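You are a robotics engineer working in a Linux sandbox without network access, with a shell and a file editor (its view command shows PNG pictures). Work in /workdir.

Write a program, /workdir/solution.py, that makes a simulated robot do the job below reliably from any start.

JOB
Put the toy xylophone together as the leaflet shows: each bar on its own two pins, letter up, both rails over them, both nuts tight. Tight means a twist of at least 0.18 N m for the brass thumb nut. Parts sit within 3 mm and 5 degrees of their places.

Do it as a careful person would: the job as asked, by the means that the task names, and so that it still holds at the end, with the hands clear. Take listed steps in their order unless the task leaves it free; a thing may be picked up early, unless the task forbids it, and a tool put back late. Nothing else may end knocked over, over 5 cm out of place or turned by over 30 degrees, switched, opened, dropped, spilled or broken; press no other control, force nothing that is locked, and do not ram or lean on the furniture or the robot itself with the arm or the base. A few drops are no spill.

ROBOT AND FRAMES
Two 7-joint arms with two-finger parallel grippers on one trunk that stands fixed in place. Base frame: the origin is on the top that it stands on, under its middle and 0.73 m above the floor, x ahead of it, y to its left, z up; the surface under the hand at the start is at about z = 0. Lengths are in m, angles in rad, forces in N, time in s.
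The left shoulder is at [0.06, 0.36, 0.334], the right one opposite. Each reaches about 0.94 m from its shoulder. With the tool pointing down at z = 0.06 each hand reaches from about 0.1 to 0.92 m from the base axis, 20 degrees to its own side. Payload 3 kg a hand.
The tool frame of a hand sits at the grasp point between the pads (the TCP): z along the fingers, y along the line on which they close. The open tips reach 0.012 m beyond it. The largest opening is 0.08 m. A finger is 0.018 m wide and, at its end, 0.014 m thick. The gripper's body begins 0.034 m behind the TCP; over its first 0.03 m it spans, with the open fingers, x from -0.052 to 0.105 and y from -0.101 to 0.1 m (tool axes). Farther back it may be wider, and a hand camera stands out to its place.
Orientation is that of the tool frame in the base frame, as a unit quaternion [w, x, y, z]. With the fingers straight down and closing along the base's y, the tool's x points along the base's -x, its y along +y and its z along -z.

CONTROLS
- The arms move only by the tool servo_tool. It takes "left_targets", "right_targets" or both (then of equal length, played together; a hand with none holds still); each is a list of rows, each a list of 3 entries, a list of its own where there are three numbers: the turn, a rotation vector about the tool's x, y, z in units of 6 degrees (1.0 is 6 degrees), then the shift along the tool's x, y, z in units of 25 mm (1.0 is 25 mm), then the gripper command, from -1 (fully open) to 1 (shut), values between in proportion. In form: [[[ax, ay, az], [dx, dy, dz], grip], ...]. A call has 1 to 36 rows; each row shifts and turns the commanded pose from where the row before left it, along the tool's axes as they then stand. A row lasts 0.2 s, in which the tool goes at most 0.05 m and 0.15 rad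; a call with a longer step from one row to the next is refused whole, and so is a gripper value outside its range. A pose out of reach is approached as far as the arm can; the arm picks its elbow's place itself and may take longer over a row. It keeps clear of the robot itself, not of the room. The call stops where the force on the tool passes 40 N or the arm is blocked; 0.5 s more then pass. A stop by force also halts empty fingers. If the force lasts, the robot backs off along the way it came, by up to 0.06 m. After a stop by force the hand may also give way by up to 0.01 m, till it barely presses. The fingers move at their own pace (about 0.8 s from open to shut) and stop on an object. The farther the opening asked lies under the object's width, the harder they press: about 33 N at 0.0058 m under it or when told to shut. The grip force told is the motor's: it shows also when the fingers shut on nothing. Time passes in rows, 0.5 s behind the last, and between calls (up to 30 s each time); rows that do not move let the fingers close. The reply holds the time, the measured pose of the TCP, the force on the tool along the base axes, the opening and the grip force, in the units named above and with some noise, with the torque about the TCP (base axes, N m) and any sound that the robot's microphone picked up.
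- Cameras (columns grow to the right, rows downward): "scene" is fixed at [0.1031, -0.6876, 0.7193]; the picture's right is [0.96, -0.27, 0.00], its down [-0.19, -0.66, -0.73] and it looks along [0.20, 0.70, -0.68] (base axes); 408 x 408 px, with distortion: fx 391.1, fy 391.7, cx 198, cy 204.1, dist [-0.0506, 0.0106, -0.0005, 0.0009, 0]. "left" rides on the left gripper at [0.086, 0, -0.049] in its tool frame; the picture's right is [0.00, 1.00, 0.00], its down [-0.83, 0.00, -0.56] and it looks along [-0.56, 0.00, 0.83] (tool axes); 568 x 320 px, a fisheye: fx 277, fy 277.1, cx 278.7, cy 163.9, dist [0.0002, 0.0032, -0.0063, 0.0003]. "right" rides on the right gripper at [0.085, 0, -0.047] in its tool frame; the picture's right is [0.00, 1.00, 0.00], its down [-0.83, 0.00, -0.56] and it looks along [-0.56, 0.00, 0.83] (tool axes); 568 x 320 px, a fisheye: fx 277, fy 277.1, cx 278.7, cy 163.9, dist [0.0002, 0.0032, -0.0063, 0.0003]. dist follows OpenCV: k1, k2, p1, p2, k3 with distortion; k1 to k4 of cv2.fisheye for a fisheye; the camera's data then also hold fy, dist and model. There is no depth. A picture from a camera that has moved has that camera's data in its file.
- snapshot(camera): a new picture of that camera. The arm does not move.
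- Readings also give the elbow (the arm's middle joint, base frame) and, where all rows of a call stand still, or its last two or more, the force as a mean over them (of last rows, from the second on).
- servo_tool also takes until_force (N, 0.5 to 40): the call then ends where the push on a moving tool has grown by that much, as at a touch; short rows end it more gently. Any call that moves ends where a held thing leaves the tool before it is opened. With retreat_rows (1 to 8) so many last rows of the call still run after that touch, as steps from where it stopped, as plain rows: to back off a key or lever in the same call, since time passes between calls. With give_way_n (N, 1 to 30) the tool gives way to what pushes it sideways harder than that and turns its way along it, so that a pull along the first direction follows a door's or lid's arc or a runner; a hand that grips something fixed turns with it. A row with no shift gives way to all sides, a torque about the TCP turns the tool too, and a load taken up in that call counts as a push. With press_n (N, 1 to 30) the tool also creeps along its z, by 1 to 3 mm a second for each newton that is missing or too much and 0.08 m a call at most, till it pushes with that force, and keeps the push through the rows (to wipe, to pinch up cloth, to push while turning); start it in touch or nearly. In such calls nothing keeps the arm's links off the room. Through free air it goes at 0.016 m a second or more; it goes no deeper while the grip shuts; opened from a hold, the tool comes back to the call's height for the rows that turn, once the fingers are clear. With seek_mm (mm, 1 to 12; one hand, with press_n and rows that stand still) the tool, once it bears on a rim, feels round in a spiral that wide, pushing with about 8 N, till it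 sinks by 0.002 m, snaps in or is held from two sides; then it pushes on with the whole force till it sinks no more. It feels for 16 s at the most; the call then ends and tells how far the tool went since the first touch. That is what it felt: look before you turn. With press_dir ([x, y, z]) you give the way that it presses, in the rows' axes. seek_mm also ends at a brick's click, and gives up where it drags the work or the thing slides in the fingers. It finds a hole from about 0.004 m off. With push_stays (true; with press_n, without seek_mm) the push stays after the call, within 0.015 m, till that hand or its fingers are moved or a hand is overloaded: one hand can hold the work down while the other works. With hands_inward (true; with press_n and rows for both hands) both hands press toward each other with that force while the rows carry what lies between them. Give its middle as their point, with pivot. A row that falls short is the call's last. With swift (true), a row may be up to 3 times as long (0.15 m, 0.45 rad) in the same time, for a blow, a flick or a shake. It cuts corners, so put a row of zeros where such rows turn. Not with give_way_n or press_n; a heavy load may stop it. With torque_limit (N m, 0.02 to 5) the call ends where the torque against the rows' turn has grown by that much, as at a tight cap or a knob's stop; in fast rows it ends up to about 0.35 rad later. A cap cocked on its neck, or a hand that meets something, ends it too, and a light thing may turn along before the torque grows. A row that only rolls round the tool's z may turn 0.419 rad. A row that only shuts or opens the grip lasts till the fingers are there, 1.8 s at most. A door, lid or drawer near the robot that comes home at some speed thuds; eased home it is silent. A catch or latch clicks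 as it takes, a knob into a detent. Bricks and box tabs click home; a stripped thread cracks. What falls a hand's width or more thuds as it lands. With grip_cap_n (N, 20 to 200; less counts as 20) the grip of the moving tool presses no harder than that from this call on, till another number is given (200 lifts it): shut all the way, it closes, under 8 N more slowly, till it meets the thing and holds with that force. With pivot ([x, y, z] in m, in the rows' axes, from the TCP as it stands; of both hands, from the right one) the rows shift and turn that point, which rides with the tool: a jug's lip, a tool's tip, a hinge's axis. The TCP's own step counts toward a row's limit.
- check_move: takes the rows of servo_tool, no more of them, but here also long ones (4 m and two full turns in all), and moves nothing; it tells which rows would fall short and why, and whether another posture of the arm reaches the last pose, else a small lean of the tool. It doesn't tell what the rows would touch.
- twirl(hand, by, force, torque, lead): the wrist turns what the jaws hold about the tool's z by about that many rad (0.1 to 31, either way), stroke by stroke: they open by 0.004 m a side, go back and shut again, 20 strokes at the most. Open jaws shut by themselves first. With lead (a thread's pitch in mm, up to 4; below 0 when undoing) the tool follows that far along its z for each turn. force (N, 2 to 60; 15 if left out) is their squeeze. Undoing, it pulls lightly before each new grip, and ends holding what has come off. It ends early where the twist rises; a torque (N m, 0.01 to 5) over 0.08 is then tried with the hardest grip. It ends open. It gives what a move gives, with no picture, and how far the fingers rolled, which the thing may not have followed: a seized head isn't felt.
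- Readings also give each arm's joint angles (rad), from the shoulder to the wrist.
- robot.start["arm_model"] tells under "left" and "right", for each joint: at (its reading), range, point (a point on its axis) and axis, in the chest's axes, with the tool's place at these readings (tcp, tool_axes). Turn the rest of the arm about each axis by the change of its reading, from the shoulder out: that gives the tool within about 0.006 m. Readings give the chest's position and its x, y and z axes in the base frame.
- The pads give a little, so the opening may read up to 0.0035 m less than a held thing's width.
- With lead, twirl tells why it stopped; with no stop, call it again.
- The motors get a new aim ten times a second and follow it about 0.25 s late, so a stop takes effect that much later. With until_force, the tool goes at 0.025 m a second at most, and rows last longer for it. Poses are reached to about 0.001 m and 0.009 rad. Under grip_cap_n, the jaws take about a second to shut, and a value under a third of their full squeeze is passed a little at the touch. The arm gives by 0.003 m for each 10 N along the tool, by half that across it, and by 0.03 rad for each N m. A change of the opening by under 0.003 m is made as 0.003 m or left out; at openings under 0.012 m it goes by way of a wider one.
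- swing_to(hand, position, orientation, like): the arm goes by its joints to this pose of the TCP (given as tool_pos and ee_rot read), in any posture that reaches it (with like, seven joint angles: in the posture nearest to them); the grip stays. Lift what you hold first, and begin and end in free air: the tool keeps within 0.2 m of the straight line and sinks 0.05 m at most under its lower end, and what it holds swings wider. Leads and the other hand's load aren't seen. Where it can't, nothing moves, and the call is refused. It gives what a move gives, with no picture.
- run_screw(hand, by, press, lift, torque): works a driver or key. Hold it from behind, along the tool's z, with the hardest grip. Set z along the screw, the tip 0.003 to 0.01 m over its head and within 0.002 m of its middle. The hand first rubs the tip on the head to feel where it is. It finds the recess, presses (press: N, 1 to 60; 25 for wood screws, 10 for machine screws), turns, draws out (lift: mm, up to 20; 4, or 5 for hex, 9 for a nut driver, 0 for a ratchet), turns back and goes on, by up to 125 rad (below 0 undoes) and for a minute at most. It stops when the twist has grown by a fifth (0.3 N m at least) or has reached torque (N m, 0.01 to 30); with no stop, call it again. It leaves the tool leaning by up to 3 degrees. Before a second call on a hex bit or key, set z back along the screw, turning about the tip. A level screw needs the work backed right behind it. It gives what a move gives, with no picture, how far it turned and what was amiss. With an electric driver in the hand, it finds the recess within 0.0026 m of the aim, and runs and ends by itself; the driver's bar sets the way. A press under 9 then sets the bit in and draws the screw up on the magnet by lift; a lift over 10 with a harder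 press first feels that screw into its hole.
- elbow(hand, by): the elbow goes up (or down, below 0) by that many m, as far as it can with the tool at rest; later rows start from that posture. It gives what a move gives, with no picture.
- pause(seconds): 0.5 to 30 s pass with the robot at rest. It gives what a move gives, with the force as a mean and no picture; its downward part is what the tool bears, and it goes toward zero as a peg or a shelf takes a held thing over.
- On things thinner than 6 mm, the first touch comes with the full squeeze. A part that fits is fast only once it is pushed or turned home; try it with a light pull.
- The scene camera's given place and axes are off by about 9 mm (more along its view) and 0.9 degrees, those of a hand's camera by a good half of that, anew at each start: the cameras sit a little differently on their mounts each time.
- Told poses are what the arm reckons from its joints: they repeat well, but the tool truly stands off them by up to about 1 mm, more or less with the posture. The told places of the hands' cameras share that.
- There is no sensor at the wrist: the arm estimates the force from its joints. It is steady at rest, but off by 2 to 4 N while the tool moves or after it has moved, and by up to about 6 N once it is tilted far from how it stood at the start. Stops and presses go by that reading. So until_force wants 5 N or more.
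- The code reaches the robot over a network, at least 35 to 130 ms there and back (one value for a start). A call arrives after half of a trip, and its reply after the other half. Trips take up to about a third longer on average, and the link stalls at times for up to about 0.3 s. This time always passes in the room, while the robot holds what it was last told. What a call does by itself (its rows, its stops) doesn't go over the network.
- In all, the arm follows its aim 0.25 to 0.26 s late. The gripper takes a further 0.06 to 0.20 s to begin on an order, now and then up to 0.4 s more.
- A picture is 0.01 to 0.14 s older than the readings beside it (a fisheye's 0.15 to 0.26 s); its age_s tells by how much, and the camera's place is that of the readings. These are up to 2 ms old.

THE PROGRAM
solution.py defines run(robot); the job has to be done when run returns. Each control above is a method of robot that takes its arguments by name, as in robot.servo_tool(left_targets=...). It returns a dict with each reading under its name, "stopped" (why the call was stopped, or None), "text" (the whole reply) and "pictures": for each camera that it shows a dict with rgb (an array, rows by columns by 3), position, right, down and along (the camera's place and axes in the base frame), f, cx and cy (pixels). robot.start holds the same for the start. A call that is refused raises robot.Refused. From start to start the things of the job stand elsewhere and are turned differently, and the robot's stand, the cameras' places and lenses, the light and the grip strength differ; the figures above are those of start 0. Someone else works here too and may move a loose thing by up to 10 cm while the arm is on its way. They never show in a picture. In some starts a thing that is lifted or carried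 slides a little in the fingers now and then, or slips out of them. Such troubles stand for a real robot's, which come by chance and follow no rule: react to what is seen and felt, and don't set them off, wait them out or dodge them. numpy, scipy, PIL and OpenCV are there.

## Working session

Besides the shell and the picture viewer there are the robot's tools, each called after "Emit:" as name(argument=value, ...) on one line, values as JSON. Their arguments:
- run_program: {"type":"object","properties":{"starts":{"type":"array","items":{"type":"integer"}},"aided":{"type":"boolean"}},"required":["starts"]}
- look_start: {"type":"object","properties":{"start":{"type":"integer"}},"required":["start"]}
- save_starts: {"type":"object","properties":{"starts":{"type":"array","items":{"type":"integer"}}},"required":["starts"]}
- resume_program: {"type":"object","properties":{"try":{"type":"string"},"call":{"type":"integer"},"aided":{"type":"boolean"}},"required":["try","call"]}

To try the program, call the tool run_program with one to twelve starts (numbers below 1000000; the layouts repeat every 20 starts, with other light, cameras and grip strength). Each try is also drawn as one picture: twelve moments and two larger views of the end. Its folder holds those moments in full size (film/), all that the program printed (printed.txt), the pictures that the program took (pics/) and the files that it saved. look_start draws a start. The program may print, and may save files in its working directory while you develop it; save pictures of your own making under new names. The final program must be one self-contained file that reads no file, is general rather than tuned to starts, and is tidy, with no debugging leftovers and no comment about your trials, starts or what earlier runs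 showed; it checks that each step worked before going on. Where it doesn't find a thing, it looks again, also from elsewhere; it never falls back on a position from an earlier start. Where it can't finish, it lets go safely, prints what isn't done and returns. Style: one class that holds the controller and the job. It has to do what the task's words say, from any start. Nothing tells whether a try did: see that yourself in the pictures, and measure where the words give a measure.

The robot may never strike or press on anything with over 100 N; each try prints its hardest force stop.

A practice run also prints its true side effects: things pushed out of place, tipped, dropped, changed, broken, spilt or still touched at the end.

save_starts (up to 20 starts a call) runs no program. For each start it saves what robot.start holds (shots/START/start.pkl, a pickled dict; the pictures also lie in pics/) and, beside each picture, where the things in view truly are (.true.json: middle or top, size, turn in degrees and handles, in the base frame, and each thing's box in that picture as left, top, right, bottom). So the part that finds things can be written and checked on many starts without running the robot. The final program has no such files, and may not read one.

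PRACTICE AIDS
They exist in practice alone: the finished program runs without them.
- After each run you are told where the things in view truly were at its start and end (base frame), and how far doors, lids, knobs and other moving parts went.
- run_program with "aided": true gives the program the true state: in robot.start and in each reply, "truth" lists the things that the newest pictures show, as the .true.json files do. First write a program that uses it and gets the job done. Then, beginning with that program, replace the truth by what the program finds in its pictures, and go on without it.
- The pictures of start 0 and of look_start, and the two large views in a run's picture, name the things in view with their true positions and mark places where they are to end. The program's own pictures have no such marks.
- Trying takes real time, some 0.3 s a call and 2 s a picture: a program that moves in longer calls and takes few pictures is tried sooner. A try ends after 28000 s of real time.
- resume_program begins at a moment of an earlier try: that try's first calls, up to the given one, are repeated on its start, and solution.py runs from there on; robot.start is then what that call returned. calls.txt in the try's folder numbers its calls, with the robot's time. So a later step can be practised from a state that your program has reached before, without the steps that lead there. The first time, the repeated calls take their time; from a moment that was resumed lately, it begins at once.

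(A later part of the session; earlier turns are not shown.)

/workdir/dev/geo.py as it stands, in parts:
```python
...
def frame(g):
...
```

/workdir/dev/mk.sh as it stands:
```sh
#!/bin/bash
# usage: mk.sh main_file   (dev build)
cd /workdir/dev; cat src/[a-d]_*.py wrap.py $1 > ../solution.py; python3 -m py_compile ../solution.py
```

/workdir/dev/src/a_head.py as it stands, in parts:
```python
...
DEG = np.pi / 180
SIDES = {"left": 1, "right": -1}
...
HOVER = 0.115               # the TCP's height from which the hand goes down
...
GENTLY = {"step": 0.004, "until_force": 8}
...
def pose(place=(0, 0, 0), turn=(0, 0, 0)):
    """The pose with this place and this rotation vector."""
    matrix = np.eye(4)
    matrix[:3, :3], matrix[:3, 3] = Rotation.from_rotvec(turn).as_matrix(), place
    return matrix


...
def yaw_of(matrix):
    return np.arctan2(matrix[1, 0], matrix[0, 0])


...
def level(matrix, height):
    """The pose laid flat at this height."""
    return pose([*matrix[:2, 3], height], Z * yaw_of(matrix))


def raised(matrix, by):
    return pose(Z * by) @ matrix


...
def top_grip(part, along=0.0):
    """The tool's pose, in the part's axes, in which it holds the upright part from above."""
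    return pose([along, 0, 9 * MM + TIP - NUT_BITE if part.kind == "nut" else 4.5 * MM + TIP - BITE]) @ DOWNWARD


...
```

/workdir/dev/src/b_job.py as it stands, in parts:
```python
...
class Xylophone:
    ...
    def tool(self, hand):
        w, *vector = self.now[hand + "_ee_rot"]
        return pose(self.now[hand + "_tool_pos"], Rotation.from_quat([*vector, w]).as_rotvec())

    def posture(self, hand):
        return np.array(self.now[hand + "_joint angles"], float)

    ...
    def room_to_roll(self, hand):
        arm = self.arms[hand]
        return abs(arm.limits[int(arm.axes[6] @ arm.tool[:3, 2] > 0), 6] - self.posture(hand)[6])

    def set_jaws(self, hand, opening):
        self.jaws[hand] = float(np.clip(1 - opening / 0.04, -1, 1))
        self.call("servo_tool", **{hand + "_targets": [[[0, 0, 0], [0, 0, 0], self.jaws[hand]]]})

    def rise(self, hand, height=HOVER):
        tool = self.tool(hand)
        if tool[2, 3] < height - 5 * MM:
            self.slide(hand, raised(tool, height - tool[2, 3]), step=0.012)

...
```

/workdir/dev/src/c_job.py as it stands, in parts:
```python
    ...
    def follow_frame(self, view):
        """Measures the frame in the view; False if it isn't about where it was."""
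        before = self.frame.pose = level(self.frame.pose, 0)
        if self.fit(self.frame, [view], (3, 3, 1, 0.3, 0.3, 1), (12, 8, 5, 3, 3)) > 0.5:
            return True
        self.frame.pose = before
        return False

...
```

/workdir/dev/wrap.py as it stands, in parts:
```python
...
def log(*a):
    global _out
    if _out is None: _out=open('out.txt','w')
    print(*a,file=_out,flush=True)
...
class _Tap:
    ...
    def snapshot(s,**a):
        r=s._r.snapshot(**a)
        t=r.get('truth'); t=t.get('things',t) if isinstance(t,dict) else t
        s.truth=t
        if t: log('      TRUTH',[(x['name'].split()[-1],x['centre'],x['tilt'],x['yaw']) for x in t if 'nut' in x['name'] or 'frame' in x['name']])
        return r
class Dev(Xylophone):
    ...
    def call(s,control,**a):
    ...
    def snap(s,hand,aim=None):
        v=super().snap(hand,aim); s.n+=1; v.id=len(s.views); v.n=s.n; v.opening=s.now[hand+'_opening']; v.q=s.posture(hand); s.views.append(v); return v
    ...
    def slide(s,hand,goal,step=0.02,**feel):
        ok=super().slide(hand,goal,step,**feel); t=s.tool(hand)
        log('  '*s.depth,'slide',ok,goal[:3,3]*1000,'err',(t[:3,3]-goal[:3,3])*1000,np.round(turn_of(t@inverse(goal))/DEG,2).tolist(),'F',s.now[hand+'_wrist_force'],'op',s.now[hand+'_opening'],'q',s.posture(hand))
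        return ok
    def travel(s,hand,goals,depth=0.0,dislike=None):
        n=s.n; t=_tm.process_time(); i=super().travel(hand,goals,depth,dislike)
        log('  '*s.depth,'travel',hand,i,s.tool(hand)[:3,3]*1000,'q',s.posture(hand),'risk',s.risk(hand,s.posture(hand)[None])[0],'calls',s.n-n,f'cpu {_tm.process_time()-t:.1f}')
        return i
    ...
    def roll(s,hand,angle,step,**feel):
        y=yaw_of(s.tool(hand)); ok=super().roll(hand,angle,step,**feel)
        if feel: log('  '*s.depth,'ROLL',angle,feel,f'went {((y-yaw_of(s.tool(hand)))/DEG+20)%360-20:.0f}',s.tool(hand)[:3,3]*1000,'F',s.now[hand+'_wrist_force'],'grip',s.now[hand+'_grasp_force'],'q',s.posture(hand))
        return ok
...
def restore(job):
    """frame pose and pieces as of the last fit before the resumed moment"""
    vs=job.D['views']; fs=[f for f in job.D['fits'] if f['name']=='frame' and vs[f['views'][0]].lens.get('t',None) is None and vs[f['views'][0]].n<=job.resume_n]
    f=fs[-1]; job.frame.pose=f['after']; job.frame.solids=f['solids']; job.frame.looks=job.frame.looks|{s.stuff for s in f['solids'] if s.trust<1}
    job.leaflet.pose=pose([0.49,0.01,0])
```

```bash
cd /workdir/dev && for r in 021_start5 022_start11; do echo == $r; grep -v "NOTE head\|joints allow\|fit#\|stops so far" ../runs/$r/out.txt | sed "s/, ('nut', \[0.4.*//" | cut -c1-200; done
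```

```text
== 021_start5
 NOTE taken 
 travel left None [461.7 420.9 362. ] q [-0.1 -0.4 -0.   2.4 -0.   1.2 -0.1] risk [0.] calls 0 cpu 0.8
      TRUTH [('frame', [0.296, 0.013, 0.035], 0, -94.0), ('nut', [0.261, 0.015, 0.072], 0, -101.0)]
HEIGHT [-0. -0.  3.]
 STOP servo_tool stopped in row 25 (left hand): the force on the tool changed by as much as was asked (hand on the other arm); 
 slide False [330.4  10.   76. ] err [ 36.7 109.1  78.6] [-0.46, 0.12, -0.57] F [-1.0, 0.6, -0.5] op 0.0369 q [ 1.9 -0.4 -1.4  2.7 -0.7  0.6  1.1]
 STOP twirl the jaws are shut, and hold nothing
 NOTE fingers rolled 0.0
 NOTE strokes 0
TWIRL {'by': 12.6, 'lead': 1.0, 'torque': 0.07, 'force': 10} [367.4 119.1 154.8] 712.4 0.0 [0.3, -1.5, -0.8] [0.07, 0.32, 0.0] [ 1.9 -0.4 -1.3  2.7 -0.7  0.6  1.1]
      TRUTH [('frame', [0.296, 0.013, 0.035], 0, -94.0), ('nut', [0.261, 0.015, 0.072], 0, -101.0)]
HEIGHT [0. 0. 3.]
 STOP servo_tool stopped in row 3 (left hand): the force on the tool changed by as much as was asked (hand on the other arm); t
 slide False [330.4  10.   76. ] err [ 36.3 107.   75.9] [-0.8, -0.22, -0.46] F [-1.3, -2.2, -1.2] op 0.0 q [ 1.9 -0.4 -1.4  2.7 -0.7  0.6  1.1]
 STOP twirl the jaws are shut, and hold nothing
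 NOTE fingers rolled 0.0
 NOTE strokes 0
TWIRL {'by': 2, 'lead': 1.0, 'torque': 0.07, 'force': 10} [366.7 116.8 151.8] 717.0 0.0 [-3.1, -2.3, -0.1] [0.11, -0.16, 0.13] [ 1.9 -0.4 -1.4  2.7 -0.7  0.6  1.1]
      TRUTH [('frame', [0.296, 0.013, 0.035], 0, -94.0), ('nut', [0.261, 0.015, 0.072], 0, -101.0)]
HEIGHT [0. 0. 3.]
 STOP servo_tool stopped in row 3 (left hand): the force on the tool changed by as much as was asked (hand on the other arm); t
 slide False [330.4  10.   76. ] err [ 35.  105.1  74.9] [-0.69, -0.11, -0.12] F [-0.5, 0.3, -0.7] op 0.037 q [ 1.9 -0.4 -1.4  2.7 -0.7  0.6  1.1]
 slide True [365.9 115.1 147.7] err [0.  0.3 0.7] [0.0, 0.11, -0.0] F [-0.2, -0.3, -0.9] op 0.0 q [ 1.9 -0.4 -1.4  2.7 -0.7  0.6  1.1]
 ROLL 0.7 {'swift': False} went 37 [369.  113.6 148.9] F [11.7, -9.6, -1.4] grip 7.4 q [ 2.  -0.5 -1.5  2.7 -0.8  0.7  0.6]
OPENING 0.0 [0.69, 1.07, 1.34]
      TRUTH [('frame', [0.296, 0.013, 0.035], 0, -94.0), ('nut', [0.261, 0.015, 0.072], 0, -101.0)
HEIGHT [-0.  0.  3.]
 STOP servo_tool stopped in row 3 (left hand): the force on the tool changed by as much as was asked (hand on the other arm); t
 slide False [331.4   9.9  76.1] err [ 36.4 101.2  70.5] [-0.3, 1.93, -0.21] F [0.4, -1.6, -1.8] op 0.037 q [ 2.1 -0.5 -1.5  2.7 -0.8  0.7  0.6]
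 slide True [367.9 111.2 143.4] err [0.  0.1 0.9] [-0.0, 0.0, -0.0] F [0.2, -2.9, -0.8] op 0.0 q [ 2.1 -0.5 -1.5  2.7 -0.8  0.7  0.6]
 STOP servo_tool stopped in row 10 (left hand): the force on the tool passed its limit at 40 N (the readings are from after the
 ROLL 0.7 {'swift': False} went 31 [373.4 105.7 145.8] F [-1.2, -1.9, -0.8] grip 0.1 q [ 2.1 -0.6 -1.6  2.6 -0.9  0.8  0.1]
OPENING 0.0 [-0.01, -0.01, -0.13]
      TRUTH [('frame', [0.296, 0.013, 0.035], 0, -94.0), ('nut', [0.261, 0.015, 0.072], 0, -101.0)
HEIGHT [-0.  0.  3.]
 STOP servo_tool stopped in row 8 (left hand): the force on the tool changed by as much as was asked (hand on the other arm); t
 slide False [331.5   9.6  75.9] err [35.3 79.2 56.6] [1.19, 3.24, -0.03] F [0.7, -2.2, 0.0] op 0.037 q [ 2.2 -1.1 -1.6  2.5 -1.2  1.2  0.3]
 slide True [366.5  89.2 129.8] err [ 0.1 -0.1  0.4] [-0.03, 0.16, 0.0] F [0.3, -2.6, 0.9] op 0.0 q [ 2.2 -1.1 -1.6  2.6 -1.3  1.2  0.3]
 STOP servo_tool stopped in row 3 (left hand): the torque grew by the amount asked; the commanded pose is now the measured one
 ROLL 0.7 {'torque_limit': 0.22} went 5 [366.5  88.7 130.3] F [-0.8, -2.1, -2.3] grip 5.3 q [ 2.2 -1.1 -1.6  2.5 -1.2  1.2  0.2]
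OPENING 0.0 [0.14, 0.01, -0.04]
      TRUTH [('frame', [0.296, 0.013, 0.035], 0, -94.0), ('nut', [0.261, 0.015, 0.072], 0, -101.0)
HEIGHT [-0.  0.  3.]
 STOP servo_tool stopped in row 5 (left hand): the force on the tool changed by as much as was asked; the commanded pose now li
 slide False [331.4   9.5  76. ] err [31.9 71.2 48.3] [1.21, 3.42, -0.1] F [2.1, -2.0, -1.2] op 0.037 q [ 2.3 -1.1 -1.6  2.5 -1.3  1.1  0.2]
 slide True [363.4  80.8 121.3] err [-0.2 -0.1  0.5] [-0.0, -0.0, -0.0] F [1.1, -1.0, -1.2] op 0.0 q [ 2.3 -1.1 -1.7  2.5 -1.3  1.1  0.2]
 STOP servo_tool stopped in row 3 (left hand): the torque grew by the amount asked; the commanded pose is now the measured one
 ROLL 0.7 {'torque_limit': 0.22} went 4 [363.5  80.7 121.6] F [-1.7, -2.2, -1.1] grip 0.0 q [ 2.3 -1.1 -1.7  2.5 -1.3  1.1  0.2]
OPENING 0.0 [0.14, 0.0, -0.15]
      TRUTH [('frame', [0.296, 0.013, 0.035], 0, -94.0), ('nut', [0.261, 0.015, 0.072], 0, -101.0)
      TRUTH [('frame', [0.296, 0.013, 0.035], 0, -94.0), ('nut', [0.261, 0.015, 0.072], 0, -101.0)
== 022_start11
 travel left 3 [223.1  -5.4 115. ] q [-0.5  1.1  1.5  2.6 -1.4  1.1 -2.7] risk [0.1] calls 1 cpu 0.7
      TRUTH [('frame', [0.224, -0.041, 0.035], 0, 180.0), ('nut', [0.224, -0.006, 0.072], 0, 29.0)
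HEIGHT [ 0.6 -0.4  5.7]
 slide True [224.1  -6.1  76. ] err [ 0.1 -0.4 -0. ] [-0.16, 0.0, 0.0] F [0.4, 0.4, 0.1] op 0.0374 q [-0.4  1.1  1.4  2.6 -1.5  1.  -2.6]
 NOTE fingers rolled 9.931
 NOTE strokes 9
TWIRL {'by': 12.6, 'lead': 1.0, 'torque': 0.07, 'force': 10} [227.1  -5.4  74.5] 785.3 0.0398 [0.2, -0.7, 0.5] [0.21, 0.13, 0.06] [-0.2  0.6  1.2  2.6 -1.1  0.6 -2.2]
      TRUTH [('frame', [0.226, -0.04, 0.035], 0, 178.0), ('nut', [0.228, -0.006, 0.07], 0, -179.0)
HEIGHT [0.3 0.8 5.2]
 slide True [227.2  -5.4  75.8] err [-0.1  0.  -0.4] [0.01, 0.26, -0.0] F [-0.1, -0.1, -0.7] op 0.0398 q [-0.2  0.6  1.2  2.6 -1.1  0.6 -2.2]
 NOTE fingers rolled 8.378
 NOTE strokes 9
TWIRL {'by': 12.6, 'lead': 1.0, 'torque': 0.07, 'force': 10} [229.6  -4.3  74.4] 851.5 0.0406 [-0.9, 0.0, -0.9] [0.09, -0.03, -0.01] [ 0.1  0.3  0.9  2.7 -0.8  0.4 -1.4]
      TRUTH [('frame', [0.229, -0.038, 0.035], 0, 176.0), ('nut', [0.232, -0.003, 0.069], 0, 62.0)
HEIGHT [-1.3  0.1  4.1]
 slide True [230.7  -3.7  75.8] err [-0.1  0.2  0.2] [-0.46, -0.01, -0.0] F [-0.6, -0.5, -0.9] op 0.0406 q [ 0.   0.3  0.9  2.7 -0.8  0.4 -1.4]
 NOTE fingers rolled 12.601
 NOTE strokes 10
TWIRL {'by': 12.6, 'lead': 1.0, 'torque': 0.07, 'force': 10} [234.6   0.   74.7] 921.6 0.0406 [-0.1, -0.2, -1.0] [0.03, 0.15, -0.05] [ 0.1  0.3  0.9  2.7 -0.8  0.4 -1.5]
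      TRUTH [('frame', [0.232, -0.034, 0.035], 0, 172.0), ('nut', [0.236, 0.0, 0.067], 0, 61.0)
HEIGHT [-0. -0.  3.]
 slide True [230.7  -3.7  76. ] err [ 1.  -0.3  0.6] [-0.11, 0.11, 0.0] F [-1.3, -0.6, -1.2] op 0.0406 q [ 0.1  0.3  0.9  2.7 -0.7  0.4 -1.5]
 NOTE fingers rolled 6.231
 NOTE strokes 10
TWIRL {'by': 12.6, 'lead': 1.0, 'torque': 0.07, 'force': 10} [238.6  -1.3  75.8] 987.4 0.0405 [0.6, -1.1, 0.2] [0.26, 0.22, 0.04] [ 0.1  0.3  0.9  2.7 -0.7  0.4 -1.5]
      TRUTH [('frame', [0.234, -0.035, 0.035], 0, 170.0), ('nut', [0.24, -0.001, 0.066], 0, 67.0)
HEIGHT [-0. -0.  3.]
 slide True [230.7  -3.7  76. ] err [-0.1 -0.4  0.7] [0.01, -0.23, -0.0] F [0.2, -0.5, -0.4] op 0.0405 q [ 0.1  0.3  0.9  2.7 -0.7  0.4 -1.4]
 STOP twirl the twist at the wrist rose to the torque asked for
 NOTE fingers rolled 0.733
 NOTE strokes 2
TWIRL {'by': 12.6, 'lead': 1.0, 'torque': 0.07, 'force': 10} [232.9  -3.9  76.7] 1004.9 0.0398 [-0.2, 0.2, -0.5] [-0.03, 0.2, 0.06] [ 0.1  0.3  0.9  2.7 -0.7  0.4 -1.4]
      TRUTH [('frame', [0.231, -0.038, 0.035], 0, 170.0), ('nut', [0.237, -0.004, 0.066], 0, 17.0)
HEIGHT [-0. -0.  3.]
 slide True [230.7  -3.7  76. ] err [ 0.  -0.4 -0.5] [-0.11, -0.12, -0.0] F [-0.2, -0.7, -0.7] op 0.0398 q [ 0.1  0.3  0.9  2.7 -0.7  0.4 -1.4]
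 STOP twirl the twist at the wrist rose to the torque asked for
 NOTE fingers rolled 0.035
 NOTE strokes 2
TWIRL {'by': 2, 'lead': 1.0, 'torque': 0.07, 'force': 10} [230.8  -3.6  75.3] 1018.8 0.0387 [-0.6, -0.6, 1.1] [0.04, 0.01, -0.1] [ 0.1  0.3  0.9  2.7 -0.7  0.4 -1.5]
      TRUTH [('frame', [0.231, -0.038, 0.035], 0, 170.0), ('nut', [0.237, -0.003, 0.066], 0, 15.0)
HEIGHT [-0. -0.  3.]
 slide True [230.7  -3.7  76. ] err [0.2 0.2 0.3] [0.0, -0.11, 0.11] F [-0.6, 0.2, -0.2] op 0.0358 q [ 0.1  0.3  0.9  2.7 -0.7  0.4 -1.5]
 slide True [230.8  -3.5  73.3] err [ 0.  -0.1  2.9] [0.0, -0.11, -0.0] F [-1.9, 3.4, 12.1] op 0.0246 q [ 0.1  0.3  0.9  2.7 -0.7  0.4 -1.5]
 STOP servo_tool stopped in row 10 (left hand): the force on the tool passed its limit at 40 N (the readings are from after the
 ROLL 0.7 {'swift': False} went 33 [229.8  -2.6  75.3] F [-0.8, 0.8, -0.4] grip 22.9 q [-0.   0.4  1.   2.7 -0.8  0.4 -2. ]
OPENING 0.0253 [0.08, -0.1, 0.02]
      TRUTH [('frame', [0.229, -0.04, 0.035], 0, 167.0), ('nut', [0.237, -0.006, 0.066], 0, -7.0)
HEIGHT [-0. -0.  3.]
 slide True [230.7  -3.7  76. ] err [ 0.1 -0.2  0.1] [-0.03, -0.11, 0.0] F [-0.5, 1.0, 1.2] op 0.0371 q [-0.   0.4  1.   2.7 -0.8  0.4 -2. ]
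 slide True [230.8  -3.4  73. ] err [ 0.  -0.1  2.8] [-0.06, -0.22, -0.11] F [-1.1, 5.8, 11.3] op 0.0253 q [-0.   0.4  1.   2.7 -0.8  0.4 -2. ]
 ROLL 0.7 {'swift': False} went 40 [232.3  -3.2  75.1] F [2.4, 5.5, 7.8] grip 23.0 q [-0.1  0.5  1.1  2.6 -1.   0.5 -2.6]
OPENING 0.0254 [-0.11, 0.0, -0.01]
      TRUTH [('frame', [0.226, -0.042, 0.035], 0, 167.0), ('nut', [0.234, -0.008, 0.066], 0, -8.0)
HEIGHT [-0. -0.  3.]
 slide True [230.7  -3.7  76. ] err [-0.3 -0.2 -0.6] [-0.11, 0.04, -0.0] F [0.7, -0.1, -0.3] op 0.0374 q [-0.   0.4  1.   2.6 -0.9  0.4 -2.1]
 slide True [230.3  -4.1  72.5] err [0.  0.1 3. ] [-0.0, -0.0, -0.15] F [-1.3, -1.1, 6.1] op 0.0254 q [-0.   0.4  1.   2.6 -0.9  0.4 -2.1]
 STOP servo_tool stopped in row 5 (left hand): the torque grew by the amount asked; the commanded pose is now the measured one
 ROLL 0.7 {'torque_limit': 0.22} went 12 [231.   -3.3  75.2] F [0.0, -1.7, -0.1] grip 23.7 q [-0.1  0.4  1.   2.6 -0.9  0.4 -2.3]
OPENING 0.025 [0.16, 0.07, 0.11]
      TRUTH [('frame', [0.226, -0.041, 0.035], 0, 167.0), ('nut', [0.234, -0.007, 0.066], 0, -8.0)
HEIGHT [-0. -0.  3.]
 slide True [230.7  -3.7  76. ] err [-0.2  0.3 -0.1] [-0.04, -0.11, 0.11] F [0.5, -0.7, 0.9] op 0.0368 q [-0.   0.4  1.   2.6 -0.9  0.4 -2.1]
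 slide True [230.4  -3.5  72.9] err [0.1 0.  2.8] [-0.19, -0.18, 0.0] F [-1.4, 3.4, 11.4] op 0.0254 q [-0.   0.4  1.   2.6 -0.9  0.4 -2.1]
 STOP servo_tool stopped in row 6 (left hand): the torque grew by the amount asked; the commanded pose is now the measured one
 ROLL 0.7 {'torque_limit': 0.22} went 14 [231.8  -3.5  75.3] F [0.1, 0.3, -0.2] grip 23.6 q [-0.1  0.4  1.   2.6 -0.9  0.4 -2.3]
OPENING 0.0248 [-0.04, 0.12, -0.14]
      TRUTH [('frame', [0.227, -0.041, 0.035], 0, 167.0), ('nut', [0.235, -0.007, 0.066], 0, -8.0)
 slide True [231.8  -3.5 115. ] err [ 0.3 -0.1 -0.5] [-0.15, -0.05, -0.0] F [-1.2, -1.0, -0.7] op 0.0368 q [-0.4  0.3  1.4  2.7 -0.7  0.5 -2.4]
      TRUTH [('frame', [0.227, -0.041, 0.035], 0, 167.0), ('nut', [0.235, -0.007, 0.066], 0, -8.0)
```

```bash
cd /workdir/dev && cat > m8.py <<'E'
RESUME={690.9:'020_start5',866.1:'020_start15',715.4:'020_start11'}
MODE='swing'
def truth(job,hand):
    tr=job.robot._r.snapshot(camera=hand)['truth']; tr=tr.get('things',tr) if isinstance(tr,dict) else tr
    n=[x for x in tr if 'nut' in x['name'] and x['centre'][2]>0.05][0]; f=[x for x in tr if 'frame' in x['name']][0]
    return f"nut {n['centre']} {n['yaw']} frame {f['centre'][:2]} {f['yaw']} rel {(n['yaw']-f['yaw'])%360}"
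def rows(job,hand,r,**a): return job.call('servo_tool',**{hand+'_targets':r},**a)
def swing7(job,hand,goal,by):
    q=job.posture(hand); arm=job.arms[hand]; q[6]+=by*np.sign(arm.axes[6]@arm.tool[:3,2])
    x,y,z,w=Rotation.from_matrix(goal[:3,:3]).as_quat()
    return job.call('swing_to',hand=hand,position=list(goal[:3,3]),orientation=[w,x,y,z],like=list(q))
def main(job):
    t=job.now['time']; job.resume_n=514 if t<700 else 532 if t<730 else 646; restore(job)
    hand=min(SIDES,key=lambda h:job.tool(h)[2,3]); tool=job.tool(hand)
    nut=min(job.nuts,key=lambda n:np.linalg.norm((job.frame.pose@n.seat)[:2,3]-tool[:2,3])); nut.width=0.0252
    job.set_jaws(hand,0.037)
    seat=level(job.frame.pose,0)@nut.seat; depth=HOVER-(seat@top_grip(nut))[2,3]
    if job.travel(hand,[raised(seat@pose(turn=Z*turn*DEG)@top_grip(nut),depth) for turn in (0,90,180,270)],depth) is None: return
    job.follow_frame(job.snap(hand)); stud=(job.frame.pose@nut.seat)[:3,3]
    def at(yaw,dz=0): return raised(pose(stud,Z*(yaw+np.pi))@top_grip(nut),dz)
    if not job.slide(hand,at(yaw_of(job.tool(hand)),0.002),**GENTLY): return
    total=0
    while total<7.3*2*np.pi:
        angle=4.0 if total<5*2*np.pi else 2.0
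        dz=0.002*max(0,1-total/(4*np.pi))
        lacking=angle+0.6-job.room_to_roll(hand); t0=job.now['time']
        if lacking>0: job.roll(hand,-lacking,0.4)
        job.slide(hand,at(yaw_of(job.tool(hand)),dz),step=0.004); job.jaws[hand]=1.0
        rows(job,hand,[[[0,0,0],[0,0,0],1.0]],grip_cap_n=20); a=job.tool(hand); qa=job.posture(hand)
        if MODE=='swing': swing7(job,hand,at(yaw_of(a)-angle,dz-0.002),angle)
        else:
            n=int(angle/0.2); rows(job,hand,[[[0,0,0],[0,0,2/25],1.0]]+[[[0,0,angle/n/6/DEG],[0,0,0],1.0]]*n,**({'give_way_n':6} if MODE=='give' else {}))
        b=job.tool(hand); total+=angle; F=job.now[hand+'_wrist_force'],job.now[hand+'_wrist_torque'][2],job.now[hand+'_opening'],job.now[hand+'_grasp_force']
        dq=job.posture(hand)-qa; job.set_jaws(hand,0.037)
        log(f'STROKE {total/2/np.pi:.2f}',a[:3,3]*1000,(b[:3,3]-a[:3,3])*1000,*F,dq.round(2).tolist(),truth(job,hand),f"t {job.now['time']-t0:.1f}")
    job.rise(hand)
E
./mk.sh m8.py
```

```text
(no output)
```

Emit:
resume_program(try="020_start11", call=515, aided=true)

```text
start 11: the program ran to its end; ended at 884 s after 96 calls; force stops 0; side effects: none; picture: runs/023_start11/film.png
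truly, at the start (base frame, m): xylophone frame middle [0.224, -0.041, 0.035], turned 180.0 degrees; blue tone bar middle [0.293, 0.225, 0.021], turned -90.0 degrees; red tone bar middle [0.293, 0.275, 0.021], turned -90.0 degrees; pink tone bar middle [0.293, 0.325, 0.021], turned -90.0 degrees; yellow tone bar middle [0.293, 0.375, 0.021], turned -90.0 degrees; keeper rail middle [0.35, 0.425, 0.021], turned 0.0 degrees; green tone bar middle [0.287, -0.19, 0.021], turned -93.0 degrees; purple tone bar middle [0.285, -0.239, 0.021], turned -93.0 degrees; orange tone bar middle [0.282, -0.289, 0.021], turned -93.0 degrees; teal tone bar middle [0.279, -0.339, 0.021], turned -93.0 degrees; keeper rail middle [0.334, -0.392, 0.021], turned -3.0 degrees; brass thumb nut middle [0.468, 0.261, 0.017], turned -152.0 degrees; brass thumb nut middle [0.423, -0.195, 0.017], turned 121.0 degrees; xylophone leaflet middle [0.608, 0.008, 0.133], turned -91.0 degrees; pale parts board middle [0.334, -0.292, 0.01], turned -93.0 degrees; window sash middle [0.852, -0.043, 0.685], turned to 0.0 degrees (shut 0.0, open 80.0)
truly, at the end (base frame, m): xylophone frame middle [0.222, -0.04, 0.035], turned 175.0 degrees; blue tone bar middle [0.169, -0.036, 0.036], turned 175.0 degrees; red tone bar middle [0.342, -0.05, 0.036], turned 175.0 degrees; pink tone bar middle [0.103, -0.03, 0.036], turned 176.0 degrees; yellow tone bar middle [0.276, -0.044, 0.036], turned 176.0 degrees; keeper rail middle [0.226, -0.005, 0.052], turned -2.0 degrees; green tone bar middle [0.243, -0.041, 0.036], turned 176.0 degrees; purple tone bar middle [0.136, -0.033, 0.036], turned 176.0 degrees; orange tone bar middle [0.309, -0.047, 0.036], turned 176.0 degrees; teal tone bar middle [0.202,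 -0.038, 0.036], turned 176.0 degrees; keeper rail middle [0.22, -0.074, 0.053], turned 172.0 degrees; brass thumb nut middle [0.225, -0.005, 0.066], turned 0.0 degrees; brass thumb nut middle [0.423, -0.195, 0.017], turned 121.0 degrees; pale parts board middle [0.334, -0.292, 0.01], turned -93.0 degrees; dark parts board middle [0.345, 0.325, 0.01], turned -90.0 degrees; xylophone leaflet middle [0.608, 0.008, 0.133], turned -91.0 degrees
truly, parts that move: window sash turns from 0 (shut) to 80 (open) degrees: 0 at the start, 0 to 0 on the way, 0 at the end
done: [] t 884.0 calls 81 pics 1 cpu 2
```

```bash
cd /workdir/dev && grep -h "STROKE\|STOP\|NOTE\|Error\|REFU" ../runs/023_start11/out.txt | grep -v "NOTE head\|joints allow\|stops so far" | cut -c1-250; sed -i "s/^MODE=.*/MODE='servo'/" m8.py; ./mk.sh m8.py
```

```text
STROKE 0.64 [223.9  -6.7  78.2] [ 0.2  1.  -0.7] [0.1, 0.6, 4.5] 0.04 0.0256 18.3 [0.0, -0.02, -0.01, 0.0, 0.01, -0.01, -4.01] nut [0.224, -0.006, 0.071] 160.0 frame [0.224, -0.041] 180.0 rel 340.0 t 12.0
STROKE 1.27 [223.8  -6.3  77.5] [ 0.3  0.7 -0.5] [0.5, 1.2, 4.0] 0.2 0.025 17.5 [-0.03, 0.02, 0.02, -0.0, -0.04, 0.01, -3.98] nut [0.224, -0.006, 0.071] -67.0 frame [0.224, -0.041] 180.0 rel 113.0 t 12.7
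STROKE 1.91 [224.3  -6.1  76.5] [-0.3  0.4 -0.7] [-1.3, 0.8, 2.3] 0.09 0.0254 18.0 [-0.11, 0.0, 0.09, 0.0, -0.05, -0.01, -3.98] nut [0.224, -0.006, 0.07] 65.0 frame [0.224, -0.041] 180.0 rel 245.0 t 12.4
STROKE 2.55 [224.2  -5.3  75.3] [-0.2  0.  -0.9] [0.7, 1.7, -0.4] 0.03 0.0254 18.3 [-0.13, -0.01, 0.11, 0.0, -0.09, 0.0, -3.93] nut [0.224, -0.006, 0.069] -165.0 frame [0.224, -0.04] 180.0 rel 15.0 t 12.0
STROKE 3.18 [223.7  -5.6  76. ] [ 0.5 -0.5 -1. ] [-0.7, 1.8, 3.4] 0.06 0.025 18.2 [-0.09, -0.07, 0.08, 0.01, -0.1, -0.07, -3.94] nut [0.224, -0.006, 0.069] -35.0 frame [0.224, -0.041] 180.0 rel 145.0 t 12.5
STROKE 3.82 [223.8  -6.   76.2] [ 0.7  0.  -0.7] [2.6, -1.4, 1.6] 0.04 0.0256 18.2 [-0.04, -0.09, 0.04, 0.01, -0.05, -0.08, -3.98] nut [0.225, -0.006, 0.068] 96.0 frame [0.224, -0.041] 180.0 rel 276.0 t 12.8
STROKE 4.46 [224.3  -5.6  76. ] [-0.3  0.1 -0.7] [0.0, 0.1, 3.8] -0.01 0.0256 18.4 [-0.03, -0.08, 0.03, 0.01, -0.06, -0.07, -3.98] nut [0.224, -0.006, 0.068] -134.0 frame [0.224, -0.04] 180.0 rel 46.0 t 12.5
STROKE 5.09 [223.9  -5.7  76.5] [ 0.5  0.1 -0.7] [-2.0, -0.3, 6.9] -0.01 0.025 17.8 [-0.04, -0.09, 0.04, 0.01, -0.06, -0.08, -3.98] nut [0.224, -0.006, 0.067] 0.0 frame [0.224, -0.04] 180.0 rel 180.0 t 12.8
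STROKE 5.41 [224.3  -5.8  76.1] [-0.5  0.5 -0.3] [-1.3, -1.0, 7.3] 0.09 0.025 18.5 [-0.03, -0.08, 0.03, 0.01, -0.06, -0.08, -1.97] nut [0.224, -0.006, 0.067] -116.0 frame [0.224, -0.04] 180.0 rel 64.0 t 9.0
STROKE 5.73 [223.9  -5.4  75.9] [-0.1  0.1 -0.3] [-1.5, 0.0, 3.0] -0.03 0.0253 18.4 [-0.03, -0.08, 0.03, 0.01, -0.06, -0.08, -1.98] nut [0.224, -0.006, 0.066] 129.0 frame [0.224, -0.04] 180.0 rel 309.0 t 8.5
STROKE 6.05 [224.3  -5.6  76.1] [-0.2  0.1 -1. ] [-1.2, 0.3, 0.6] 0.08 0.0254 17.8 [-0.03, -0.08, 0.03, 0.01, -0.05, -0.08, -1.98] nut [0.224, -0.006, 0.066] 20.0 frame [0.224, -0.04] 180.0 rel 200.0 t 8.4
STROKE 6.37 [223.7  -6.3  76.7] [ 0.3  1.1 -1.4] [-0.8, -0.5, 3.2] 0.23 0.025 17.8 [-0.04, -0.08, 0.04, 0.01, -0.05, -0.08, -1.98] nut [0.225, -0.005, 0.066] 7.0 frame [0.224, -0.04] 178.0 rel 189.0 t 8.5
STROKE 6.68 [224.2  -5.9  76.4] [ 0.1  0.8 -1.1] [-1.4, 3.1, 4.2] 0.13 0.025 16.6 [-0.03, -0.08, 0.04, 0.01, -0.05, -0.08, -1.98] nut [0.224, -0.005, 0.066] 4.0 frame [0.222, -0.04] 177.0 rel 187.0 t 8.9
STROKE 7.00 [224.3  -6.   76.2] [-0.1  0.7 -0.8] [0.0, 3.0, 3.6] 0.09 0.025 17.5 [-0.04, -0.08, 0.03, 0.01, -0.05, -0.08, -1.98] nut [0.225, -0.005, 0.066] 2.0 frame [0.222, -0.04] 176.0 rel 186.0 t 8.8
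STROKE 7.32 [224.7  -6.7  75.9] [-0.8  1.8 -0.6] [0.0, 4.0, 5.2] -0.05 0.025 17.6 [-0.03, -0.08, 0.03, 0.01, -0.05, -0.08, -1.98] nut [0.225, -0.005, 0.066] 0.0 frame [0.222, -0.04] 175.0 rel 185.0 t 8.9
```

Emit:
resume_program(try="020_start11", call=515, aided=true)

```text
start 11: the program ran to its end; ended at 869 s after 96 calls; force stops 0; side effects: none; picture: runs/024_start11/film.png
truly, at the start (base frame, m): xylophone frame middle [0.224, -0.041, 0.035], turned 180.0 degrees; blue tone bar middle [0.293, 0.225, 0.021], turned -90.0 degrees; red tone bar middle [0.293, 0.275, 0.021], turned -90.0 degrees; pink tone bar middle [0.293, 0.325, 0.021], turned -90.0 degrees; yellow tone bar middle [0.293, 0.375, 0.021], turned -90.0 degrees; keeper rail middle [0.35, 0.425, 0.021], turned 0.0 degrees; green tone bar middle [0.287, -0.19, 0.021], turned -93.0 degrees; purple tone bar middle [0.285, -0.239, 0.021], turned -93.0 degrees; orange tone bar middle [0.282, -0.289, 0.021], turned -93.0 degrees; teal tone bar middle [0.279, -0.339, 0.021], turned -93.0 degrees; keeper rail middle [0.334, -0.392, 0.021], turned -3.0 degrees; brass thumb nut middle [0.468, 0.261, 0.017], turned -152.0 degrees; brass thumb nut middle [0.423, -0.195, 0.017], turned 121.0 degrees; xylophone leaflet middle [0.608, 0.008, 0.133], turned -91.0 degrees; pale parts board middle [0.334, -0.292, 0.01], turned -93.0 degrees; window sash middle [0.852, -0.043, 0.685], turned to 0.0 degrees (shut 0.0, open 80.0)
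truly, at the end (base frame, m): xylophone frame middle [0.222, -0.041, 0.035], turned 176.0 degrees; blue tone bar middle [0.169, -0.038, 0.036], turned 177.0 degrees; red tone bar middle [0.341, -0.048, 0.036], turned 177.0 degrees; pink tone bar middle [0.103, -0.033, 0.036], turned 177.0 degrees; yellow tone bar middle [0.275, -0.045, 0.036], turned 177.0 degrees; keeper rail middle [0.225, -0.006, 0.052], turned -1.0 degrees; green tone bar middle [0.242, -0.043, 0.036], turned 177.0 degrees; purple tone bar middle [0.136, -0.036, 0.036], turned 177.0 degrees; orange tone bar middle [0.308, -0.046, 0.036], turned 177.0 degrees; teal tone bar middle [0.202, -0.039, 0.036], turned 177.0 degrees; keeper rail middle [0.22, -0.076, 0.053], turned 173.0 degrees; brass thumb nut middle [0.224, -0.006, 0.066], turned 0.0 degrees; brass thumb nut middle [0.423, -0.195, 0.017], turned 121.0 degrees; pale parts board middle [0.334, -0.292, 0.01], turned -93.0 degrees; dark parts board middle [0.345, 0.325, 0.01], turned -90.0 degrees; xylophone leaflet middle [0.608, 0.008, 0.133], turned -91.0 degrees
truly, parts that move: window sash turns from 0 (shut) to 80 (open) degrees: 0 at the start, 0 to 0 on the way, 0 at the end
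done: [] t 869.2 calls 81 pics 1 cpu 2
```

```bash
cd /workdir/dev && grep -h "STROKE\|STOP\|NOTE\|Error\|REFU" ../runs/024_start11/out.txt | grep -v "NOTE head\|joints allow\|stops so far" | cut -c1-250
```

```text
STROKE 0.64 [224.   -5.9  77.8] [ 0.  -0.1 -0.7] [-1.0, -0.3, 2.6] 0.05 0.0256 18.0 [-0.08, 0.27, 0.07, -0.01, -0.16, 0.24, -3.96] nut [0.224, -0.006, 0.071] 160.0 frame [0.224, -0.041] 180.0 rel 340.0 t 10.7
STROKE 1.27 [223.6  -5.7  77.4] [ 0.2 -1.  -0.8] [-0.7, -0.9, 4.7] 0.03 0.025 18.8 [-0.07, 0.25, 0.06, -0.01, -0.15, 0.23, -3.96] nut [0.224, -0.006, 0.071] -69.0 frame [0.224, -0.041] 180.0 rel 111.0 t 11.4
STROKE 1.91 [224.   -5.9  77.4] [-0.1 -0.2 -0.8] [1.1, 1.4, 5.8] 0.0 0.0254 18.6 [-0.08, 0.26, 0.07, -0.01, -0.16, 0.23, -3.95] nut [0.224, -0.006, 0.07] 62.0 frame [0.224, -0.041] 180.0 rel 242.0 t 11.4
STROKE 2.55 [223.9  -5.8  76.1] [ 0.3  0.1 -1.4] [0.4, 2.2, 2.5] -0.03 0.025 17.2 [-0.08, 0.26, 0.06, -0.01, -0.14, 0.23, -3.96] nut [0.224, -0.006, 0.069] -158.0 frame [0.224, -0.041] 180.0 rel 22.0 t 10.8
STROKE 3.18 [224.   -6.   75.8] [-0.1  0.  -0.5] [0.0, 1.7, 2.8] 0.04 0.0254 18.2 [-0.07, 0.25, 0.06, -0.01, -0.14, 0.22, -3.96] nut [0.224, -0.006, 0.069] -27.0 frame [0.224, -0.041] 180.0 rel 153.0 t 11.2
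STROKE 3.82 [223.7  -5.8  76. ] [ 0.3 -0.3 -1.6] [-0.5, 0.7, -0.2] 0.0 0.025 17.3 [-0.07, 0.25, 0.06, -0.01, -0.16, 0.23, -3.95] nut [0.224, -0.006, 0.068] 111.0 frame [0.224, -0.041] 180.0 rel 291.0 t 10.7
STROKE 4.46 [224.1  -5.6  75.8] [ 0.  -0.6 -1.1] [-1.0, -3.5, 2.4] 0.03 0.0254 18.4 [-0.07, 0.25, 0.06, -0.01, -0.14, 0.22, -3.97] nut [0.225, -0.006, 0.068] -118.0 frame [0.224, -0.041] 180.0 rel 62.0 t 10.7
STROKE 5.09 [224.8  -6.3  75.4] [-0.4  0.3 -1. ] [-0.7, 0.8, 1.6] 0.12 0.025 16.5 [-0.07, 0.25, 0.06, -0.01, -0.15, 0.22, -3.96] nut [0.225, -0.006, 0.067] 21.0 frame [0.225, -0.04] 180.0 rel 201.0 t 11.1
STROKE 5.41 [223.7  -5.9  75.7] [ 1.1  0.3 -0.5] [2.2, 1.6, 3.0] -0.03 0.025 17.8 [-0.02, 0.09, 0.02, -0.01, -0.05, 0.08, -1.99] nut [0.225, -0.006, 0.067] -97.0 frame [0.225, -0.04] 180.0 rel 83.0 t 8.3
STROKE 5.73 [223.9  -6.   75.1] [ 0.5  0.  -0.4] [-0.3, 1.0, 2.1] -0.09 0.0253 18.1 [-0.02, 0.1, 0.02, -0.0, -0.05, 0.09, -1.99] nut [0.225, -0.006, 0.066] 149.0 frame [0.224, -0.041] 180.0 rel 329.0 t 9.4
STROKE 6.05 [224.   -6.1  76.1] [ 0.2  0.  -0.4] [1.0, 2.6, 4.3] -0.08 0.0254 17.7 [-0.03, 0.1, 0.02, -0.01, -0.05, 0.08, -2.0] nut [0.225, -0.006, 0.066] 34.0 frame [0.224, -0.041] 180.0 rel 214.0 t 8.1
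STROKE 6.37 [223.9  -5.8  76.4] [-0.2 -0.3 -1. ] [-2.0, -0.1, 3.3] 0.1 0.0256 18.5 [-0.03, 0.1, 0.02, -0.0, -0.06, 0.09, -1.98] nut [0.225, -0.005, 0.066] 6.0 frame [0.224, -0.04] 179.0 rel 187.0 t 7.8
STROKE 6.68 [224.9  -5.9  75.7] [-0.3 -0.7 -0.5] [-0.7, 2.4, 4.1] 0.07 0.0256 18.2 [-0.03, 0.1, 0.02, -0.0, -0.06, 0.08, -1.98] nut [0.225, -0.006, 0.066] 5.0 frame [0.224, -0.04] 178.0 rel 187.0 t 7.7
STROKE 7.00 [223.7  -5.6  75.8] [ 0.6 -1.  -0.3] [3.4, -0.7, 2.9] 0.02 0.0254 18.0 [-0.02, 0.1, 0.02, -0.01, -0.05, 0.1, -1.98] nut [0.225, -0.006, 0.066] 2.0 frame [0.223, -0.041] 177.0 rel 185.0 t 8.2
STROKE 7.32 [223.8  -6.1  75.9] [-0.1 -0.4 -0.5] [0.8, -1.5, 3.4] 0.08 0.0254 17.9 [-0.02, 0.1, 0.02, 0.0, -0.06, 0.08, -1.99] nut [0.224, -0.006, 0.066] 0.0 frame [0.222, -0.041] 176.0 rel 184.0 t 8.2
```

```bash
cd /workdir/dev && grep -h "after\|undone\|STOP" ../runs/019_start8/out.txt | cut -c1-200 | head -30; grep -hv "NOTE\|slide" ../runs/018_start8/out.txt | cut -c1-170 | head -60
```

```text
undone       [242.    6.7  75.3] yaw 108.79 F [-0.2, -2.4, 0.5] Tz -0.23 0.0358 0.0 q7 -0.927 nut -86.0 frame -103.0
after 2      [242.1   8.9  74.6] yaw 12.31 F [-0.8, -2.3, -0.1] Tz -0.17 0.0403 0.1 q7 -2.402 nut -130.0 frame -104.0
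after 2      [239.9   8.7  74.4] yaw 14.01 F [0.5, -2.9, 0.2] Tz -0.33 0.0394 0.0 q7 -2.337 nut -159.0 frame -118.0
after 5      [240.2   9.2  76.6] yaw 20.63 F [0.2, -1.4, 0.6] Tz -0.04 0.0389 0.1 q7 -2.251 nut -174.0 frame -133.0
after 8      [241.1   8.8  74.7] yaw 25.09 F [0.2, -1.6, 2.0] Tz -0.1 0.0396 0.0 q7 -2.199 nut 174.0 frame -144.0
after 12     [241.8   9.2  74. ] yaw 20.05 F [-2.0, -0.5, -0.7] Tz -0.19 0.0396 0.0 q7 -2.278 nut 169.0 frame -149.0
after 16     [242.   10.4  75.1] yaw 13.79 F [1.8, -0.9, -0.4] Tz -0.09 0.0394 0.1 q7 -2.356 nut 167.0 frame -151.0
 STOP twirl it turns too hard, or the strokes slip, at about 0.35 N m
after 22     [240.2   9.4  75.2] yaw 57.23 F [-0.2, -0.7, -1.7] Tz -0.05 0.0389 0.0 q7 -1.709 nut 164.0 frame -153.0
 STOP twirl it turns too hard, or the strokes slip, at about 0.37 N m
after 40     [240.4   9.6  75.1] yaw 49.04 F [1.4, -2.5, -0.9] Tz -0.12 0.0394 0.1 q7 -1.826 nut 164.0 frame -153.0
 STOP servo_tool stopped in row 4 (left hand): the force on the tool passed its limit at 40 N (the readings are from after the 
 STOP servo_tool stopped in row 4 (left hand): the force on the tool passed its limit at 40 N (the readings are from after the 
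open         [243.4   7.1  79.8] yaw 63.75 F [-0.1, -1.8, -1.5] Tz -0.04 0.0358 0.1 q7 -1.613 nut -130.0 frame -104.0
open         [243.4   7.1  79.8] yaw 63.75 F [0.2, -1.7, -1.5] Tz -0.05 0.0358 0.1 q7 -1.613 nut -130.0 frame -104.0
 STOP servo_tool stopped in row 3 (left hand): the torque grew by the amount asked; the commanded pose is now the measured one
slip 0.15 30 1 True
open         [241.7   6.3  75.2] yaw 57.23 F [-1.2, -2.0, 0.5] Tz 0.15 0.0362 0.2 q7 -1.73 nut -133.0 frame -104.0
 STOP servo_tool stopped in row 5 (left hand): the torque grew by the amount asked; the commanded pose is now the measured one
slip 0.2 30 7 True
open         [242.1   7.2  74.9] yaw 51.08 F [0.2, -0.6, 0.2] Tz 0.0 0.036 0.0 q7 -1.822 nut -140.0 frame -104.0
 STOP servo_tool stopped in row 4 (left hand): the torque grew by the amount asked; the commanded pose is now the measured one
slip 0.25 30 5 True
open         [241.9   7.4  74.8] yaw 54.11 F [0.6, -0.9, -0.2] Tz -0.23 0.0358 0.1 q7 -1.772 nut -140.0 frame -104.0
 STOP servo_tool stopped in row 7 (left hand): the torque grew by the amount asked; the commanded pose is now the measured one
slip 0.3 30 11 True
open         [242.3   7.2  74.9] yaw 48.16 F [-0.2, -2.2, -1.2] Tz -0.18 0.0358 0.0 q7 -1.862 nut -145.0 frame -109.0
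 STOP servo_tool stopped in row 7 (left hand): the torque grew by the amount asked; the commanded pose is now the measured one
slip 0.35 30 11 True
open         [243.9   9.1  74.9] yaw 47.91 F [-0.7, -3.1, 0.1] Tz -0.08 0.0358 0.1 q7 -1.868 nut -145.0 frame -109.0
 STOP servo_tool stopped in row 3 (left hand): the torque grew by the amount asked; the commanded pose is now the measured one
slip 0.15 8 12 True
open         [241.7   7.6  74.9] yaw 47.03 F [-0.1, -2.2, -0.5] Tz -0.28 0.0358 0.1 q7 -1.883 nut -146.0 frame -109.0
 STOP servo_tool stopped in row 3 (left hand): the torque grew by the amount asked; the commanded pose is now the measured one
slip 0.2 8 11 True
open         [242.3   8.2  74.6] yaw 48.31 F [1.1, -2.7, 0.4] Tz -0.16 0.0358 0.0 q7 -1.873 nut -146.0 frame -109.0
 STOP servo_tool stopped in row 4 (left hand): the torque grew by the amount asked; the commanded pose is now the measured one
slip 0.25 8 13 True
open         [242.2   8.   75.2] yaw 45.8 F [-0.7, -1.1, 0.5] Tz -0.06 0.0358 0.0 q7 -1.892 nut -147.0 frame -110.0
 STOP servo_tool stopped in row 3 (left hand): the torque grew by the amount asked; the commanded pose is now the measured one
slip 0.3 8 14 True
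open         [243.    8.3  74.9] yaw 44.56 F [1.0, -1.4, -1.1] Tz -0.04 0.0358 0.0 q7 -1.923 nut -148.0 frame -111.0
 STOP servo_tool stopped in row 8 (left hand): the torque grew by the amount asked; the commanded pose is now the measured one
slip 0.35 8 46 True
open         [243.3   8.5  75.2] yaw 13.11 F [0.0, -2.0, -0.6] Tz -0.17 0.0358 0.1 q7 -2.391 nut -150.0 frame -112.0
series 6 0.0254 [-0.14, -0.14, -0.14] [-0.13, -0.14, -0.16, -0.14, -0.16, -0.19, -0.16, -0.18] [-0.19, -0.18, -0.18, -0.18, -0.18, -0.18]
open         [242.9   8.3  74.9] yaw 52.71 F [-0.1, -0.8, -0.6] Tz -0.19 0.0364 0.0 q7 -1.812 nut -150.0 frame -112.0
series 12 0.0248 [-0.21, -0.21, -0.2] [-0.03, -0.05, -0.07, -0.07, -0.05, -0.05, -0.07, -0.06] [-0.15, -0.16, -0.15, -0.15, -0.16, -0.16]
open         [242.7   7.8  74.8] yaw 46.68 F [0.5, -0.4, -0.5] Tz -0.16 0.0358 0.0 q7 -1.874 nut -150.0 frame -112.0
series 18 0.0248 [-0.03, -0.03, -0.05] [0.06, 0.03, 0.04, 0.05, 0.07, 0.04, 0.04, 0.03] [-0.05, -0.05, -0.05, -0.05, -0.05, -0.05]
open         [242.5   7.9  74.9] yaw 41.12 F [1.0, -1.1, -0.8] Tz -0.05 0.0358 0.0 q7 -1.97 nut -151.0 frame -113.0
series 24 0.0254 [-0.1, -0.13, -0.08] [-0.09, -0.12, -0.13, -0.14, -0.1, -0.14, -0.09, -0.12] [-0.22, -0.22, -0.22, -0.22, -0.22, -0.22]
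open         [243.5   8.1  75. ] yaw 34.82 F [-0.8, -2.8, -0.1] Tz -0.22 0.0364 0.1 q7 -2.066 nut -152.0 frame -113.0
series 30 0.0254 [-0.13, -0.1, -0.11] [0.07, 0.06, 0.06, 0.0, -0.02, 0.06, -0.01, -0.05] [-0.04, -0.04, -0.05, -0.04, -0.04, -0.04]
open         [243.8   7.5  75.1] yaw 28.61 F [-0.1, -1.0, 0.3] Tz -0.04 0.0364 0.1 q7 -2.154 nut -156.0 frame -116.0
TWIRL  1051.3
after        [246.1   8.3  75.1] yaw 1.61 F [-0.3, -1.5, -1.8] Tz -0.03 0.0392 0.2 q7 -2.559 nut -156.0 frame -116.0
open         [246.1   8.2  75. ] yaw 1.61 F [-0.3, -1.5, -1.8] Tz -0.04 0.0364 0.1 q7 -2.559 nut -156.0 frame -116.0
TWIRL  1066.7
after        [246.2   9.3  76.4] yaw 1.61 F [-0.7, -1.5, -1.9] Tz 0.07 0.04 0.0 q7 -2.548 nut 169.0 frame -151.0
```

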